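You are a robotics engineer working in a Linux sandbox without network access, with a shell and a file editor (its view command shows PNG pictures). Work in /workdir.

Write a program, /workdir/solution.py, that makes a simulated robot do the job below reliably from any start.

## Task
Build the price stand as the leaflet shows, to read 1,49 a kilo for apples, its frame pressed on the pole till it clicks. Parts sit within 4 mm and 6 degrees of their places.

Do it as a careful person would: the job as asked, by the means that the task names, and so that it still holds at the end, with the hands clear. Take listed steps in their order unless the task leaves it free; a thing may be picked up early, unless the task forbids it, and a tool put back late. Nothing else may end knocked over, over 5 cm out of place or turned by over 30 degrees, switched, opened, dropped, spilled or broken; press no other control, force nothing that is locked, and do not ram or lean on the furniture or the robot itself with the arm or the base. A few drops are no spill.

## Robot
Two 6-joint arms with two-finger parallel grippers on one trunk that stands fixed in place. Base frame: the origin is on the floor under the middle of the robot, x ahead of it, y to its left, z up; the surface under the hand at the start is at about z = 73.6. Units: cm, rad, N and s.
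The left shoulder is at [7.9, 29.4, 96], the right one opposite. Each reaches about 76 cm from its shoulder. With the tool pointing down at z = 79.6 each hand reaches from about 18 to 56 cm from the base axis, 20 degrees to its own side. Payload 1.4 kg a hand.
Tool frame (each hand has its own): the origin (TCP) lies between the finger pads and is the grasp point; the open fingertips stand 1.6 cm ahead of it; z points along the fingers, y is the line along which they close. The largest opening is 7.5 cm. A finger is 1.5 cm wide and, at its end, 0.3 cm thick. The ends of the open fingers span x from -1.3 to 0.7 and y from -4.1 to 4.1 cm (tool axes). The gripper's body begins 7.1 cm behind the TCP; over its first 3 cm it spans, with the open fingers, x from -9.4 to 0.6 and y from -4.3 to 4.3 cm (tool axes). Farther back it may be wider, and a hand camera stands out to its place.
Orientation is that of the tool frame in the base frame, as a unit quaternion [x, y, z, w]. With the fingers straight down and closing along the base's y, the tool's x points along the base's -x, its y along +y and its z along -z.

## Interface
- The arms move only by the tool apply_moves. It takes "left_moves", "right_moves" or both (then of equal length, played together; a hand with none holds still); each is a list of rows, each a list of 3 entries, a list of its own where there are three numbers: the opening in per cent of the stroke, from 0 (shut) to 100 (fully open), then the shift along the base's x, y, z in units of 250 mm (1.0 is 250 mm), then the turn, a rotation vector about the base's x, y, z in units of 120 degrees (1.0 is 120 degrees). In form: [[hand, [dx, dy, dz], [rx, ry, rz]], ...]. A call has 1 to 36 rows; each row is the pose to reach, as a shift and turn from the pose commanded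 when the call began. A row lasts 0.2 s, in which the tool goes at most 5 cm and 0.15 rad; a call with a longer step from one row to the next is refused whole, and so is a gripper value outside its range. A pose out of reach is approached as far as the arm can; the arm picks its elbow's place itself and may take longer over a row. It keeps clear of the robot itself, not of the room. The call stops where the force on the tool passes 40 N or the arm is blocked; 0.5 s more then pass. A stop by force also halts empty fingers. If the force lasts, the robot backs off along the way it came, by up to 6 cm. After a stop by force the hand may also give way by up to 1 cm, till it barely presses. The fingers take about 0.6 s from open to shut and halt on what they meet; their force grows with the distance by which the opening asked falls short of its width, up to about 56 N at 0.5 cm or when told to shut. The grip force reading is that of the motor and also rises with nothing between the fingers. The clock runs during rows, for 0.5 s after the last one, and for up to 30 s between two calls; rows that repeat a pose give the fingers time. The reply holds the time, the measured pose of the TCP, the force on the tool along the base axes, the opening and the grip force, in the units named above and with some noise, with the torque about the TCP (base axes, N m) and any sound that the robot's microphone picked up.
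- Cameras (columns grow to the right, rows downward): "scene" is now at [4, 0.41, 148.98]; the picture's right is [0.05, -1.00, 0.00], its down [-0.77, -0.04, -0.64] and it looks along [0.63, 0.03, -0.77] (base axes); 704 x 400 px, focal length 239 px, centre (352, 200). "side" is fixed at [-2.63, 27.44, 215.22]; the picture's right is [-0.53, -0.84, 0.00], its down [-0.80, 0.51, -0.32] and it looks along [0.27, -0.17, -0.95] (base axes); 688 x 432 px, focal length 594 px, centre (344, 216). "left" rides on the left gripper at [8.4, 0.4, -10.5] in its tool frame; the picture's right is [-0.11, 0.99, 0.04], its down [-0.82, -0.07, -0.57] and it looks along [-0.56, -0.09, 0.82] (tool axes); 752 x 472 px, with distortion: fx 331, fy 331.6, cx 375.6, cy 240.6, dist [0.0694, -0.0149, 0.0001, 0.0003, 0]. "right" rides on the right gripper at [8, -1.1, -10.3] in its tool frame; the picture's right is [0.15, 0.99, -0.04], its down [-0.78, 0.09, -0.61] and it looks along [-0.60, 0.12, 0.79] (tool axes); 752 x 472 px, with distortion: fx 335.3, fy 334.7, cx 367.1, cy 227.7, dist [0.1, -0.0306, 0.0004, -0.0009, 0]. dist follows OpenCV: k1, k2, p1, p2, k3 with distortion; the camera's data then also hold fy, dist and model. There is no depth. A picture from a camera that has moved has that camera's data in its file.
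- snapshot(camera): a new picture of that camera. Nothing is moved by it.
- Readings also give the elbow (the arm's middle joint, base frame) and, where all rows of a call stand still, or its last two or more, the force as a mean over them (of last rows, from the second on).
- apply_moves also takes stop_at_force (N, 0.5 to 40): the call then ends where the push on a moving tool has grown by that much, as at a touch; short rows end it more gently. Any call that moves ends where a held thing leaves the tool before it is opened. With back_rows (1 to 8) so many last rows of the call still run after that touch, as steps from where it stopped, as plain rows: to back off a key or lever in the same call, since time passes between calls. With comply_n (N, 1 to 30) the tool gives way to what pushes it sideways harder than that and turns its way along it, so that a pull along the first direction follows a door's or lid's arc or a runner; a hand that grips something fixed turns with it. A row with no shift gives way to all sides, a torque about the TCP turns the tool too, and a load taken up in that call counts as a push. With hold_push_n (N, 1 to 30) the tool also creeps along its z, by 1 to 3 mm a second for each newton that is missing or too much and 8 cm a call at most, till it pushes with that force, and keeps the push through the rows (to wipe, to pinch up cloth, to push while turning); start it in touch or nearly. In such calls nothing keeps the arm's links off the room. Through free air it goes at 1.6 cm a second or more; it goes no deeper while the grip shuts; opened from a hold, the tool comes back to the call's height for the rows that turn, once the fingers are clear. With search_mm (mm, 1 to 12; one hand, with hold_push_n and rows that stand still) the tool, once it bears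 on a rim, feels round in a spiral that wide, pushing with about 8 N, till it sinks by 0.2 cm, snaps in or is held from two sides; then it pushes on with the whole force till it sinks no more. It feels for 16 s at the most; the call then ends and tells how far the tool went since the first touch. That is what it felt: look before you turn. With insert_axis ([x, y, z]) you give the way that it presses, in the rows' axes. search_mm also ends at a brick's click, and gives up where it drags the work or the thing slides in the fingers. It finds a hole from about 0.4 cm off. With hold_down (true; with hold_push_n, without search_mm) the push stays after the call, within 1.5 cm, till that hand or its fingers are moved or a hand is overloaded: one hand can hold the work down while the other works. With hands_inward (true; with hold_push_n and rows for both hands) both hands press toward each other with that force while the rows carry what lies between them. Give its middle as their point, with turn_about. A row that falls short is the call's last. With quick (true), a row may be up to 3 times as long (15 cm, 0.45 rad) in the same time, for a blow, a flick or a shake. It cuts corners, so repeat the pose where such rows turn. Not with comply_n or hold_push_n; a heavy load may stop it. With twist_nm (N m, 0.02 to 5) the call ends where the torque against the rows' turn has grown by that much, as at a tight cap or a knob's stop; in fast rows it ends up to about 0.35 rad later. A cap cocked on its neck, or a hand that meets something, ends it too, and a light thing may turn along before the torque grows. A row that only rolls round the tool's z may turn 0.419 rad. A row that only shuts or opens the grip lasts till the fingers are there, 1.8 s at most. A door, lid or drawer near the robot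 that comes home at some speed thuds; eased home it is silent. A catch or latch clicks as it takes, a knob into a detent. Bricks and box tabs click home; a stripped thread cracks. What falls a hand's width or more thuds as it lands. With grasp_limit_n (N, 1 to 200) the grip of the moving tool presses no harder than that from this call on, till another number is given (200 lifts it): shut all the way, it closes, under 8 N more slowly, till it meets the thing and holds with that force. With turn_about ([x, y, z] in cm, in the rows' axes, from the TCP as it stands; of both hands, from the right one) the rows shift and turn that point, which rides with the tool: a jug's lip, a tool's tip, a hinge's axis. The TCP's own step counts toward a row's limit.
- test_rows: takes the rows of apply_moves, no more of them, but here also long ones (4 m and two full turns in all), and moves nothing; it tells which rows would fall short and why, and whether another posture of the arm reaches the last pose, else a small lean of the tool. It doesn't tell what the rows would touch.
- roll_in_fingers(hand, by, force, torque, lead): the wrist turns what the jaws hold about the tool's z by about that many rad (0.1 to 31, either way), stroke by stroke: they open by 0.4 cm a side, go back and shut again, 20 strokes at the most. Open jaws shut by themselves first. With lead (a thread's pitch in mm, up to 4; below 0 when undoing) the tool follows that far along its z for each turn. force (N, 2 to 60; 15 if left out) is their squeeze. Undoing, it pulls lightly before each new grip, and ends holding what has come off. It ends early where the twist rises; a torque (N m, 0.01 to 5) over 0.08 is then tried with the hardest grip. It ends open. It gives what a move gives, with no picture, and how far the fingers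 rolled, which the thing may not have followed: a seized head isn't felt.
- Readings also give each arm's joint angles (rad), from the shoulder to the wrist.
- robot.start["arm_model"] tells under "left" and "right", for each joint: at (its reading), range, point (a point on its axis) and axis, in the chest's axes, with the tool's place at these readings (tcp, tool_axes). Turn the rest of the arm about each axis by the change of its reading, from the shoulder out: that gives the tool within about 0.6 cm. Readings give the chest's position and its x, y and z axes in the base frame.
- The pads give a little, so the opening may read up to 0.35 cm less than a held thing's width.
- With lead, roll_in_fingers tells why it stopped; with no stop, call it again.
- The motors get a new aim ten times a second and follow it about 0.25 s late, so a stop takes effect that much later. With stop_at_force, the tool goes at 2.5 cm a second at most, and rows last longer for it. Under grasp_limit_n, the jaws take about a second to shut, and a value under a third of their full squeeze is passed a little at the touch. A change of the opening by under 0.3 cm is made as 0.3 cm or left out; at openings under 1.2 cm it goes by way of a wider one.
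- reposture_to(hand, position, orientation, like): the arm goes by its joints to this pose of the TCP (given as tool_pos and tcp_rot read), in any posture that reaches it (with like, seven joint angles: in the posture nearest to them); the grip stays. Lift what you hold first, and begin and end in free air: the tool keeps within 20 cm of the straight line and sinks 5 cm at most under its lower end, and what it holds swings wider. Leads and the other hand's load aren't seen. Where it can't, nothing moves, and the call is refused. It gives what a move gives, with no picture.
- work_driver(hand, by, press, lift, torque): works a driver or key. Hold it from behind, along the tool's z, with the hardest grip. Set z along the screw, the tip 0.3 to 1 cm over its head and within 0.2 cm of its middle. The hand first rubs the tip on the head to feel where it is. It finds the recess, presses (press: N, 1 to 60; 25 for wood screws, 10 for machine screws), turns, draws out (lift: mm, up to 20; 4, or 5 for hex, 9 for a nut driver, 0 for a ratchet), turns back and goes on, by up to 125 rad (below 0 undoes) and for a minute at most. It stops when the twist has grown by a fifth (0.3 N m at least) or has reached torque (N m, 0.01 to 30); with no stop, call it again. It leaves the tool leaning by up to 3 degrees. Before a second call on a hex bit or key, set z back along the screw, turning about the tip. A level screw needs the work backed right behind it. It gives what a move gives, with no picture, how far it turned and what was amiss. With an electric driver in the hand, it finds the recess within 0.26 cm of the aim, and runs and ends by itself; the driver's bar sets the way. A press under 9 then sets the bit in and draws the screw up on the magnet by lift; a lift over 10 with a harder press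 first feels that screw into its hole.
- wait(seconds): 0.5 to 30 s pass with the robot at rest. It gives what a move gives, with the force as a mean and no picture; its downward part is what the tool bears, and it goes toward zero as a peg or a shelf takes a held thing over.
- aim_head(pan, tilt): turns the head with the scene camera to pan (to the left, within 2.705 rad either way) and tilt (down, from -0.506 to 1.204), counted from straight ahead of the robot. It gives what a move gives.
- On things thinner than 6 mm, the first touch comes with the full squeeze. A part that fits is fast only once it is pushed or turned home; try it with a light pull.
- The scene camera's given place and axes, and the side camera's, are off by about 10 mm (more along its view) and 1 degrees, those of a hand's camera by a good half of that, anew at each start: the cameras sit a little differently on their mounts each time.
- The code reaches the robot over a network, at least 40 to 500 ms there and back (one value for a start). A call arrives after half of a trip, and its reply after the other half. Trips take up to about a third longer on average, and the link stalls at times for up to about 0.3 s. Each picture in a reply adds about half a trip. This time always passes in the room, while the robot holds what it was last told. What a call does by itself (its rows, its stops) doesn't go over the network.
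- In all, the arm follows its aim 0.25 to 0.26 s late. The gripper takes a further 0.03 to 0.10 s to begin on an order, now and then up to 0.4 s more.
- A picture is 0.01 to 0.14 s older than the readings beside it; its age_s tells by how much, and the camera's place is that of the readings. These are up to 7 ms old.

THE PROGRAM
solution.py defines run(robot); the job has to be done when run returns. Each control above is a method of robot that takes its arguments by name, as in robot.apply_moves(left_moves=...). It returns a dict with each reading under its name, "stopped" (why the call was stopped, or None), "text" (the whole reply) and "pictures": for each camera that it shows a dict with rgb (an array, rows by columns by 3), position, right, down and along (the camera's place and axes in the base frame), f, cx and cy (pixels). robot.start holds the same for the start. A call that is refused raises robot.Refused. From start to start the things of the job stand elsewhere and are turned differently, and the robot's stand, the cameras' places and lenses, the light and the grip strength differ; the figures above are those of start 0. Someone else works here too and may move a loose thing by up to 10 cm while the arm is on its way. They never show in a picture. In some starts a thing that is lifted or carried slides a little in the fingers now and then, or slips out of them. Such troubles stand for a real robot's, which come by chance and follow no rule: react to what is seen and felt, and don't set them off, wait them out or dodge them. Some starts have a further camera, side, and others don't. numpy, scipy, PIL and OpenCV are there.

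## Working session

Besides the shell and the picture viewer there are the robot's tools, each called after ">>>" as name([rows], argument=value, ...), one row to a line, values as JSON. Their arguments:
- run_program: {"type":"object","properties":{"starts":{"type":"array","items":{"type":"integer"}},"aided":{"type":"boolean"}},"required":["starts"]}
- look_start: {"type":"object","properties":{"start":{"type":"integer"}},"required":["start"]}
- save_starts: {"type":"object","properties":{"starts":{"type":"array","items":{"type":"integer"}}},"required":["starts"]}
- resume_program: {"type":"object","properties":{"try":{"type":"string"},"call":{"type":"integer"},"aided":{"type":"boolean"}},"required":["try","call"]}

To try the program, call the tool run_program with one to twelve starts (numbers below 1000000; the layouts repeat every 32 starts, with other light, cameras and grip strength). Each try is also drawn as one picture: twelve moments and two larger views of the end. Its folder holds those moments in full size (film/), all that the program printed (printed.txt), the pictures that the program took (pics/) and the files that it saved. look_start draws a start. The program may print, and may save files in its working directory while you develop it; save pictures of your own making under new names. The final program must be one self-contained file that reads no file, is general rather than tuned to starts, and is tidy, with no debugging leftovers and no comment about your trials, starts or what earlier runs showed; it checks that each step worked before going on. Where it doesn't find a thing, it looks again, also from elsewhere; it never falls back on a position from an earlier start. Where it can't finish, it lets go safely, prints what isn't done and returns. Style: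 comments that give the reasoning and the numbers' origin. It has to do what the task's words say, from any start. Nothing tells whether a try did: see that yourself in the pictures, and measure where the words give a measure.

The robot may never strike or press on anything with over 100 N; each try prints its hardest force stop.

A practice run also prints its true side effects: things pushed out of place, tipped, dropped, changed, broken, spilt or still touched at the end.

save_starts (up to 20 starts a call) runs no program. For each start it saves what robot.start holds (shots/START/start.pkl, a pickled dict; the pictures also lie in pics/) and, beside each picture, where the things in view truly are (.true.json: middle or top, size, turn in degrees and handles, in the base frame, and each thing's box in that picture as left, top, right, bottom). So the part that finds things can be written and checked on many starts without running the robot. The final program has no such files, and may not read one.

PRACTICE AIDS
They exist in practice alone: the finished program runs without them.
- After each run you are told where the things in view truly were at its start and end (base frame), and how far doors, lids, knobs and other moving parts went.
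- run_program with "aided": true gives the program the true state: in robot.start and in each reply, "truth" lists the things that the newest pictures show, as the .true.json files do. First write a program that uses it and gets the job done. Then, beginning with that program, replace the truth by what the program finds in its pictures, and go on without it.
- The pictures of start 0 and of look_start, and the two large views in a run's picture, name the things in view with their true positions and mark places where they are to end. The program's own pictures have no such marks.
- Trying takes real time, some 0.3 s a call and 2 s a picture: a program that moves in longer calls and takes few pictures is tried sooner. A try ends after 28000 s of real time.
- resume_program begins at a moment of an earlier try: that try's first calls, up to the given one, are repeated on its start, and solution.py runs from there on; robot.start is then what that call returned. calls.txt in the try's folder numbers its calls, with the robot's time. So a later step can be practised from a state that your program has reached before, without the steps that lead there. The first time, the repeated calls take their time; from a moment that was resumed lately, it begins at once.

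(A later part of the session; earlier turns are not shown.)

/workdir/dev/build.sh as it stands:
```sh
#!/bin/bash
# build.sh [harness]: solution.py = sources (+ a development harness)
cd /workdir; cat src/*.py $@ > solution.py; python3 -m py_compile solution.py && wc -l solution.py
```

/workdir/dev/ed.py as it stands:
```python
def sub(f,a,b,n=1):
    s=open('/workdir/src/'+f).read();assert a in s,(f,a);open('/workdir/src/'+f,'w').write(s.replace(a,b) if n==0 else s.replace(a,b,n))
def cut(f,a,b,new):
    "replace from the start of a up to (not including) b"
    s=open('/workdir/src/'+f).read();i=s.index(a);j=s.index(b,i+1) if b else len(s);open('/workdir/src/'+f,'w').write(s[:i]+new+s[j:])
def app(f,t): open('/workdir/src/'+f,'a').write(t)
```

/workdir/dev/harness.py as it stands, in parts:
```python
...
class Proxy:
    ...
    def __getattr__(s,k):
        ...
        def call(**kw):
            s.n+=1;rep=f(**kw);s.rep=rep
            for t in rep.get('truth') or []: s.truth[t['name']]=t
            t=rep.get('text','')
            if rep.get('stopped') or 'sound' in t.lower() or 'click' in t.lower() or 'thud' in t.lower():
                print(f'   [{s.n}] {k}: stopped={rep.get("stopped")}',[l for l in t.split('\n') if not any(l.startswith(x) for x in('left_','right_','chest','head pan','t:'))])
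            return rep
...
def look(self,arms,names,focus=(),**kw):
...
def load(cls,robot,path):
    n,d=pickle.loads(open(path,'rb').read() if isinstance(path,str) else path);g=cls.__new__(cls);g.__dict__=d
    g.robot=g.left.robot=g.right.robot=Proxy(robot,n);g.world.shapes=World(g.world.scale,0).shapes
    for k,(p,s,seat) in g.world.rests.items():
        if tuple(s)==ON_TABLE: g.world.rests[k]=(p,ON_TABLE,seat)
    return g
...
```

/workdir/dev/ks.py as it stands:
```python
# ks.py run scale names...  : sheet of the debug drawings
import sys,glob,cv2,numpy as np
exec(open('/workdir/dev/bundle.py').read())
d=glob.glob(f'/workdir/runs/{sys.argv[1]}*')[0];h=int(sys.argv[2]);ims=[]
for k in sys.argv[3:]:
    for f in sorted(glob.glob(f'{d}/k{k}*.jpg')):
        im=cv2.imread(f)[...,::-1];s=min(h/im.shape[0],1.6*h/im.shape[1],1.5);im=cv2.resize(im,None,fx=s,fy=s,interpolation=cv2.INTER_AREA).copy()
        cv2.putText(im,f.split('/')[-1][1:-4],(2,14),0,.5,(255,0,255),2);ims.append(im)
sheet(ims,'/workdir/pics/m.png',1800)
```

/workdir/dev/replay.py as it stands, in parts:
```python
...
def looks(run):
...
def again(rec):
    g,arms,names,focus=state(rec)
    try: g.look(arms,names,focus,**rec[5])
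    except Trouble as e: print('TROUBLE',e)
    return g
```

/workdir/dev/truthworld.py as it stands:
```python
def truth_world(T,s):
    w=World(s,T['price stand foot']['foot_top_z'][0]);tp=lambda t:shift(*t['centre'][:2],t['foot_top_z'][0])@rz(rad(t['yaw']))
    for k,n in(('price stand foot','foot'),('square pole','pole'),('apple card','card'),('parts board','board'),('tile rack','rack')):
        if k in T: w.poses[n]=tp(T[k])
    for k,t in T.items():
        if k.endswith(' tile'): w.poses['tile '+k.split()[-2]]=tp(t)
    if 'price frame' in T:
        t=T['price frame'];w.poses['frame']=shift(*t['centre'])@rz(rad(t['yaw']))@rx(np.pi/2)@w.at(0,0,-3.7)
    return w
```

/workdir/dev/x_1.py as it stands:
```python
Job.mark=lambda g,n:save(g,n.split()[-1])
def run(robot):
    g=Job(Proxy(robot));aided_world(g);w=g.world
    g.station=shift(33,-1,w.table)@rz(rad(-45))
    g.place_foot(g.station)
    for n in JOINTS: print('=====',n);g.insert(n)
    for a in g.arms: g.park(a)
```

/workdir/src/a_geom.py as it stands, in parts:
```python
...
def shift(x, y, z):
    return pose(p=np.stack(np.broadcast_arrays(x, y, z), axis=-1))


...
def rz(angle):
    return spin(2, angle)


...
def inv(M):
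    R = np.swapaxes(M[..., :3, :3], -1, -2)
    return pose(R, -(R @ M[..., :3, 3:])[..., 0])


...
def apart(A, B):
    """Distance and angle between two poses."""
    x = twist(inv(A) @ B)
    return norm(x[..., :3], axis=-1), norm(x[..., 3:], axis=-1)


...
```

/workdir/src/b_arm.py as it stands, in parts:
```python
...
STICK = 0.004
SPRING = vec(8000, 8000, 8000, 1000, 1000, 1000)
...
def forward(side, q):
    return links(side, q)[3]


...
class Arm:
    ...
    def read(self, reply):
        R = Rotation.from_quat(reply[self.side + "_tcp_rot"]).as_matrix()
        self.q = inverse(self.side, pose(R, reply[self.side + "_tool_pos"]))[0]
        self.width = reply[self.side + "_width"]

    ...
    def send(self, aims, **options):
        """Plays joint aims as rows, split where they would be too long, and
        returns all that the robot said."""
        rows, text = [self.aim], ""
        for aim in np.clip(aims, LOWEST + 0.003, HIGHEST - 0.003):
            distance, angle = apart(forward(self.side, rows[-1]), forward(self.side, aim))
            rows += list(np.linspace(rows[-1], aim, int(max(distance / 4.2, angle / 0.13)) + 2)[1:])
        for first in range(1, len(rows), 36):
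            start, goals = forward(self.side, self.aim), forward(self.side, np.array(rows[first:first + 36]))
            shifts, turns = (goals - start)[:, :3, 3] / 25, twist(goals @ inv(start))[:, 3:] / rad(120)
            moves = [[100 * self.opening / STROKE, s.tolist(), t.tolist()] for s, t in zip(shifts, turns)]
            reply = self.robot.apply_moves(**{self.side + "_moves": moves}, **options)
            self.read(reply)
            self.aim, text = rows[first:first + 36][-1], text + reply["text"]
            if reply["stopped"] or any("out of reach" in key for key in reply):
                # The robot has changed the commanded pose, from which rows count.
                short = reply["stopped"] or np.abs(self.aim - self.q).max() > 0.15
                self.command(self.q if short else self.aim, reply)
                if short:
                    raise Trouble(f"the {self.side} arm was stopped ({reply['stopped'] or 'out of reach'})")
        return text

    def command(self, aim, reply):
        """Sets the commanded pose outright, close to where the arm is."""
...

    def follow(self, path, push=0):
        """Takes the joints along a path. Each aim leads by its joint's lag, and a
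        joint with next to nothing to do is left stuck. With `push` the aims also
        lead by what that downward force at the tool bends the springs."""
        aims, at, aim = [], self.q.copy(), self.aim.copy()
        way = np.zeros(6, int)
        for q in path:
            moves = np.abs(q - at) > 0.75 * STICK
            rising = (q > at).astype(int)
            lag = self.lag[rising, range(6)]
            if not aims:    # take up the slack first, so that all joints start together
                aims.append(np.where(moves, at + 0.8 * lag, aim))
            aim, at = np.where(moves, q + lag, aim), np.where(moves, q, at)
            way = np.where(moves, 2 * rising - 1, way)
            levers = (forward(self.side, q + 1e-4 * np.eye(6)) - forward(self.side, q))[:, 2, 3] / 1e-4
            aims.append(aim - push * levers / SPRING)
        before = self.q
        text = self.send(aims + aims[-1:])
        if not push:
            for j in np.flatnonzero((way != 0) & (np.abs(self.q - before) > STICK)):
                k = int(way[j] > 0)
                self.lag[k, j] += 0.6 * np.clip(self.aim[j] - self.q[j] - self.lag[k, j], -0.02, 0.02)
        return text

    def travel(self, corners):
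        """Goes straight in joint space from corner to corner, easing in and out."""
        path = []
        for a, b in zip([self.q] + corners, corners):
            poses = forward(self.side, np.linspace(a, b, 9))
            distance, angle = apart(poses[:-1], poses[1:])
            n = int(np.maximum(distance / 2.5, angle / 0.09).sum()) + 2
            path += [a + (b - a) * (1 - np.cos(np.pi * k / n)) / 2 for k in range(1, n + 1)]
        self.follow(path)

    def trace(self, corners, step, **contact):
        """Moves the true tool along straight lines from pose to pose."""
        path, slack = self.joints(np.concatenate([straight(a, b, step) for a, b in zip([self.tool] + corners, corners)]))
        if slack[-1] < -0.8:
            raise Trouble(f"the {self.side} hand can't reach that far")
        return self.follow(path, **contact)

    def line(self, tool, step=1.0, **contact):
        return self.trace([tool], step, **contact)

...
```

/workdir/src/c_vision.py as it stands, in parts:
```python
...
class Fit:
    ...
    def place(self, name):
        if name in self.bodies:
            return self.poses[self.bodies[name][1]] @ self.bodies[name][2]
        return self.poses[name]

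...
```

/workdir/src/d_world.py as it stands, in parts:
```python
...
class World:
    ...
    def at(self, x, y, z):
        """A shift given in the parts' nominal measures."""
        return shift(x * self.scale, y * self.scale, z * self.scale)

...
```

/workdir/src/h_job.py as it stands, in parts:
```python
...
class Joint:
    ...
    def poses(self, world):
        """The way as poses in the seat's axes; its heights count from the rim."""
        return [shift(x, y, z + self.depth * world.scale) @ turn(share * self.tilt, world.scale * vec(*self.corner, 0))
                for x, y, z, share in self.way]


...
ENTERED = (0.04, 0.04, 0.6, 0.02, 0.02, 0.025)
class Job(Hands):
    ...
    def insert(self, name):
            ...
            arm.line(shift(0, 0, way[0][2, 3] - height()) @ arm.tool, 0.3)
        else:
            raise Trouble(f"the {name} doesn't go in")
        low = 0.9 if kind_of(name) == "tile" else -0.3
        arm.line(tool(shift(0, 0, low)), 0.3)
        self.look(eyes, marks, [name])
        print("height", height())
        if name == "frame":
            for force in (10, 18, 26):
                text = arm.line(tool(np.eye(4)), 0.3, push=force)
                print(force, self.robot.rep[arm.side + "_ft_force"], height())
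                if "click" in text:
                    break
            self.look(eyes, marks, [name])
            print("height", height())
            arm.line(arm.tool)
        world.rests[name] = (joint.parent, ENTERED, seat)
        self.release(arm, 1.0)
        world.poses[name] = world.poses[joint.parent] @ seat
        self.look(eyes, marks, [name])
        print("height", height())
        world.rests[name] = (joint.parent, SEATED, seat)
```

```bash
cd /workdir; tail -12 runs/020_start0/calls.txt | cut -c1-400; ls pics | head -80; python3 -c "
import json
for t in json.load(open('shots/0/pics/'+sorted(__import__('os').listdir('shots/0/pics'))[-1] if False else 'shots/0/pics/000_scene.true.json'))['things']: print(t)
"
```

```text
103 185.8 s snapshot
104 188.3 s apply_moves
105 188.3 s snapshot
106 188.5 s snapshot
107 190.5 s apply_moves
108 191.8 s apply_moves
109 193.8 s apply_moves
110 193.9 s snapshot
111 194.0 s snapshot
112 196.1 s apply_moves
113 196.9 s apply_moves
114 197.7 s reposture_to
m.png
m2.png
{'name': 'price stand foot', 'centre': [42.3, 10.0, 75.1], 'size': [12.5, 12.5, 3.1], 'yaw': -28.0, 'tilt': 0, 'foot_top_z': [73.6, 76.7], 'box': [299, 233, 350, 279]}
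{'name': 'square pole', 'centre': [40.8, 26.0, 78.7], 'size': [1.3, 1.3, 8.3], 'yaw': -90.0, 'tilt': 0, 'foot_top_z': [74.6, 82.8], 'box': [269, 241, 278, 255]}
{'name': 'figure one tile', 'centre': [43.0, -27.5, 77.4], 'size': [3.9, 0.4, 5.6], 'yaw': -76.0, 'tilt': 3, 'foot_top_z': [74.6, 80.2], 'box': [431, 247, 446, 256]}
{'name': 'figure four tile', 'centre': [50.2, -25.8, 77.4], 'size': [3.9, 0.4, 5.6], 'yaw': -76.0, 'tilt': 3, 'foot_top_z': [74.6, 80.2], 'box': [423, 228, 436, 236]}
{'name': 'figure nine tile', 'centre': [39.7, -14.1, 77.4], 'size': [3.9, 0.4, 5.6], 'yaw': -76.0, 'tilt': 3, 'foot_top_z': [74.6, 80.2], 'box': [391, 254, 405, 264]}
{'name': 'kilo tile', 'centre': [48.1, -11.6, 77.4], 'size': [3.9, 0.4, 5.6], 'yaw': -85.0, 'tilt': 4, 'foot_top_z': [74.6, 80.2], 'box': [382, 233, 395, 241]}
{'name': 'apple card', 'centre': [44.3, 40.0, 80.6], 'size': [17.3, 0.4, 12.0], 'yaw': -87.0, 'tilt': 3, 'foot_top_z': [74.6, 86.6], 'box': [197, 223, 262, 242]}
{'name': 'price frame', 'centre': [35.9, 45.5, 75.6], 'size': [18.2, 2.1, 7.1], 'yaw': -48.0, 'tilt': 90, 'foot_top_z': [74.6, 76.7], 'box': [178, 244, 243, 291]}
{'name': 'parts board', 'centre': [40.2, 36.9, 75.2], 'size': [26.0, 11.6, 3.3], 'yaw': -87.0, 'tilt': 0, 'foot_top_z': [73.6, 76.9], 'box': [201, 240, 286, 273]}
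{'name': 'leaflet', 'centre': [66.5, 15.3, 86.9], 'size': [42.0, 19.3, 26.5], 'yaw': -84.0, 'tilt': 0, 'foot_top_z': [73.6, 100.1], 'box': [248, 135, 374, 220]}
{'name': 'figure seven tile', 'centre': [41.3, -20.8, 77.4], 'size': [3.9, 0.4, 5.6], 'yaw': -76.0, 'tilt': 3, 'foot_top_z': [74.6, 80.2], 'box': [411, 251, 426, 260]}
{'name': 'tile rack', 'centre': [45.0, -19.9, 74.9], 'size': [20.2, 11.6, 2.7], 'yaw': -76.0, 'tilt': 0, 'foot_top_z': [73.6, 76.3], 'box': [379, 233, 447, 272]}
{'name': 'figure six tile', 'centre': [48.6, -19.0, 77.4], 'size': [3.9, 0.4, 5.6], 'yaw': -76.0, 'tilt': 3, 'foot_top_z': [74.6, 80.2], 'box': [404, 232, 417, 240]}
```

View /workdir/runs/020_start0/film.png

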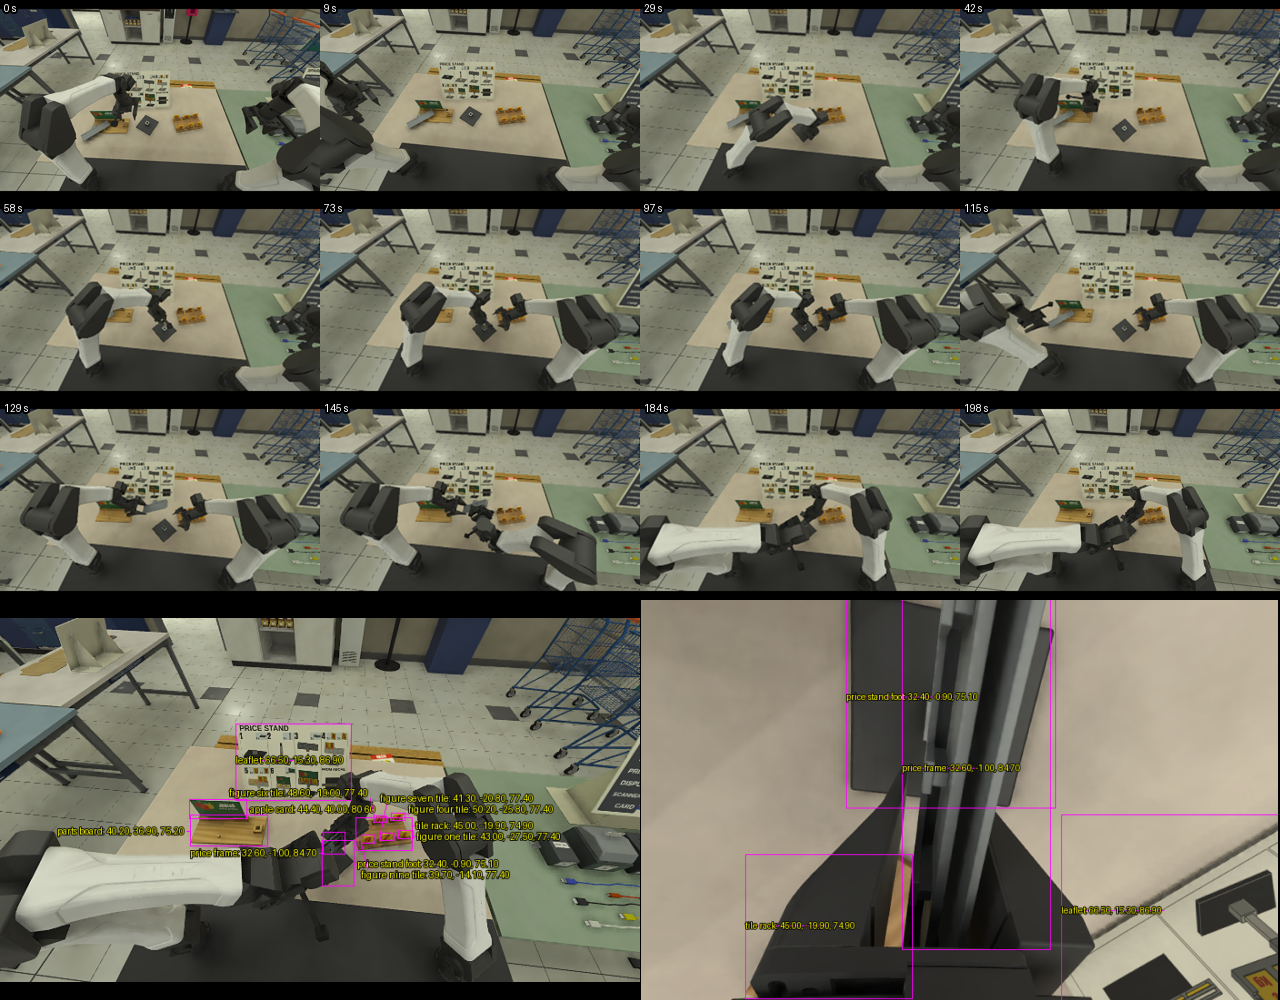

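```bash
cd /workdir; ls runs/020_start0/pics | tail -8; python3 - <<'E'
import cv2,glob
fs=sorted(glob.glob('runs/020_start0/pics/*left.png'))
ims=[]
for f in fs[-5],fs[-2],fs[-1]:
    print(f)
    ims.append(cv2.imread(f))
import numpy as np
cv2.imwrite('pics/m.png',np.vstack([np.hstack(ims[:2]),np.hstack([ims[2],ims[2]*0])]))
E
```

```text
127_right.json
127_right.png
128_left.json
128_left.png
133_right.json
133_right.png
134_left.json
134_left.png
runs/020_start0/pics/115_left.png
runs/020_start0/pics/128_left.png
runs/020_start0/pics/134_left.png
```

View /workdir/pics/m.png

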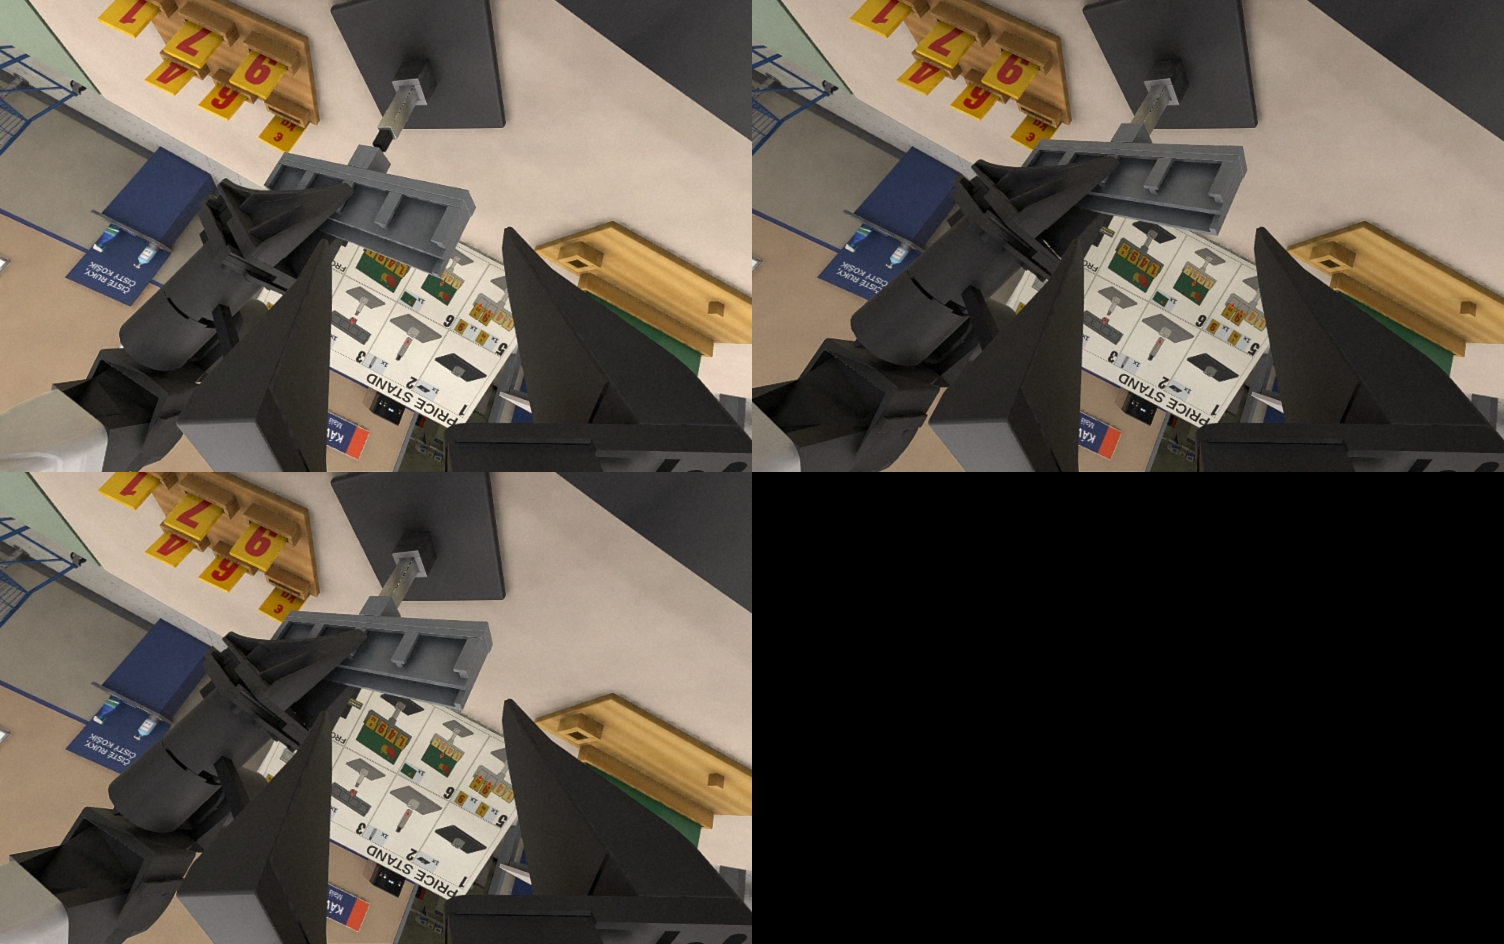

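```bash
cd /workdir; cat >> dev/harness.py <<'E'
def resume(robot,run,n):
    "state as it was before the look that began after call n"
    fh=open(glob.glob(f'/workdir/runs/{run}*')[0]+'/looks.pkl','rb')
    while True:
        r=pickle.load(fh)
        if r[0]==n: break
    g=load(Job,robot,r[1]);return g,[getattr(g,s) for s in r[2]],r[3],r[4]
E
cat > dev/x_3.py <<'E'
def run(robot):
    g,eyes,marks,focus=resume(robot,'020',101);w=g.world;arm=g.right;name='frame'
    g.look(eyes,marks,focus)
    seat=w.at(0,0,7)@rz(np.arange(4)*np.pi/2);seat=seat[np.argmin(apart(w.poses['pole']@seat,g.place('frame'))[1])]
    tool=lambda M:w.poses['pole']@seat@M@inv(arm.in_hand)
    height=lambda:(inv(w.poses['pole']@seat)@g.place(name))[2,3]
    t=arm.line(tool(shift(0,0,-0.3)),0.3);print(t);print(list(g.robot.rep))
    base=set(g.robot.rep)
    for force in (4,8,12,16,20):
        t=arm.line(tool(np.eye(4)),0.3,push=force);print(force,g.robot.rep['right_ft_force'],height(),set(g.robot.rep)-base,[l for l in t.split('\n') if not l.startswith(('left','right','chest','head'))])
        g.look(eyes,marks,focus);print(height())
    arm.line(shift(0,0,2.5)@arm.tool,0.3);print(g.robot.rep['right_ft_force'])
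    try: g.look(eyes,marks,[])
    except Trouble: pass
E
dev/build.sh dev/harness.py dev/x_3.py
```

```text
1464 solution.py
```

>>> resume_program(try="020_start0", call=101, aided=true)

```text
start 0: the program ran to its end; ended at 204 s after 21 calls; force stops 0; side effects: price frame is still touched; picture: runs/021_start0/film.png
truly, at the start (base frame, cm): price stand foot middle [42.3, 10.0, 75.1], turned -28.0 degrees; square pole middle [40.8, 26.0, 78.7], turned -90.0 degrees; figure one tile middle [43.0, -27.5, 77.4], turned -76.0 degrees; figure four tile middle [50.2, -25.8, 77.4], turned -76.0 degrees; figure nine tile middle [39.7, -14.1, 77.4], turned -76.0 degrees; kilo tile middle [48.1, -11.6, 77.4], turned -85.0 degrees; apple card middle [44.3, 40.0, 80.6], turned -87.0 degrees; price frame middle [35.9, 45.5, 75.6], turned -48.0 degrees; parts board middle [40.2, 36.9, 75.2], turned -87.0 degrees; leaflet middle [66.5, 15.3, 86.9], turned -84.0 degrees; figure seven tile middle [41.3, -20.8, 77.4], turned -76.0 degrees; tile rack middle [45.0, -19.9, 74.9], turned -76.0 degrees; figure six tile middle [48.6, -19.0, 77.4], turned -76.0 degrees
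truly, at the end (base frame, cm): price stand foot middle [32.8, -1.7, 75.1], turned -134.0 degrees; square pole middle [32.8, -1.7, 78.6], turned 46.0 degrees; figure one tile middle [43.0, -27.5, 77.4], turned -76.0 degrees; figure four tile middle [50.2, -25.8, 77.4], turned -76.0 degrees; figure nine tile middle [39.7, -14.1, 77.4], turned -76.0 degrees; kilo tile middle [48.1, -11.6, 77.4], turned -85.0 degrees; apple card middle [44.4, 40.0, 80.6], turned -86.0 degrees; price frame middle [32.7, -1.5, 84.8], turned -44.0 degrees; figure seven tile middle [41.3, -20.8, 77.4], turned -76.0 degrees; tile rack middle [45.0, -19.9, 74.9], turned -76.0 degrees; figure six tile middle [48.6, -19.0, 77.4], turned -76.0 degrees; leaflet middle [66.5, 15.3, 86.9], turned -84.0 degrees; parts board middle [40.2, 36.9, 75.2], turned -86.0 degrees
, 0.902, 0.069, -0.174]
right_ft_force: [3.5, 1.2, 1.4]
right_moment: [-0.2, -0.03, -0.02]
right_width: 1.86
right_grasp_force: 55.8
right_joint angles: [0.565, 0.614, 0.0, 1.597, 1.018, 1.204, 1.361]
right_elbow: [20.5, -20.79, 117.59]
right joints allow a turn about the tool's z of: [0.698, -3.491]
chest position: [-0.01, -0.0, 96.0]
chest axes: [[1.0, 0.0, 0.0], [0.0, 1.0, 0.0], [0.0, 0.0, 1.0]]
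head pan, tilt: [0.098, 0.948]
['stopped', 'text', 't', 'left_tool_pos', 'left_tcp_rot', 'left_ft_force', 'left_moment', 'left_width', 'left_grasp_force', 'left_joint angles', 'left_elbow', 'right_tool_pos', 'right_tcp_rot', 'right_ft_force', 'right_moment', 'right_width', 'right_grasp_force', 'right_joint angles', 'right_elbow', "right joints allow a turn about the tool's z of", 'chest position', 'chest axes', 'head pan, tilt', 'truth', 'pictures']
4 [-3.0, -2.1, 3.4] 0.044161962842608204 set() ['t: 189.6']
 look[107] r+l doubt[0.24, 0.2] 2.6s foot:0.97/0.92 pole:0.00/0.69 frame:0.72/0.69 dr[ 0.08  0.05 -0.04 -0.22 -0.07 -0.07] dl[ 0.02 -0.04  0.01  0.04  0.1   0.04] d_frame[-0.04  0.07  0.05  0.21 -0.2  -0.04]
0.09676613213152052
8 [-1.5, -2.2, 11.3] -0.09640308352423688 set() ['t: 191.8']
 look[110] r+l doubt[0.22, 0.2] 2.6s foot:0.97/0.90 pole:0.00/0.63 frame:0.72/0.70 dr[ 0.05 -0.02 -0.16 -0.04  0.39  0.07] dl[-0.01  0.02  0.01  0.01 -0.11 -0.08] d_frame[-0.03 -0.02  0.18  0.08  0.47 -0.07]
0.09253811465495687
12 [-2.6, -2.4, 12.1] 0.06663522674706712 set() ['t: 194.2']
 look[113] r+l doubt[0.22, 0.2] 2.7s foot:0.97/0.89 pole:0.00/0.65 frame:0.72/0.69 dr[ 0.    0.   -0.03 -0.07  0.21 -0.07] dl[-0.    0.   -0.01  0.01 -0.01  0.04] d_frame[-0.01  0.01  0.03  0.1   0.21  0.05]
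0.09578689610324886
16 [1.4, -2.7, 26.7] -0.2969765917455476 {'heard'} ['t: 196.6', 'heard: snap']
 look[116] r+l doubt[0.23, 0.2] 2.7s foot:0.97/0.91 pole:0.00/0.67 frame:0.72/0.67 dr[ 0.06  0.11 -0.26 -0.3   0.08  0.05] dl[ 0.07  0.   -0.04 -0.01  0.07  0.01] d_frame[ 0.04  0.14  0.28  0.37 -0.08 -0.23]
-0.010876460909003072
20 [2.5, 0.2, 19.0] 0.22765934767190288 set() ['t: 199.7']
 look[119] r+l doubt[0.24, 0.2] 2.7s foot:0.95/0.88 pole:0.00/0.69 frame:0.71/0.66 dr[-0.01 -0.11  0.19  0.32  0.12  0.1 ] dl[-0.07 -0.03  0.02 -0.05 -0.19  0.04] d_frame[-0.07 -0.14 -0.2  -0.36  0.1   0.06]
0.002205821310624856
[-1.9, 2.9, -0.3]
 look[122] r+l doubt[0.39, 0.2] 2.5s foot:0.81/0.87 pole:0.00/0.72 frame:0.56/0.68 dr[-0.07  0.11  0.22  0.03  1.24 -0.34] dl[ 0.    0.06 -0.04  0.01  0.04  0.01]
```

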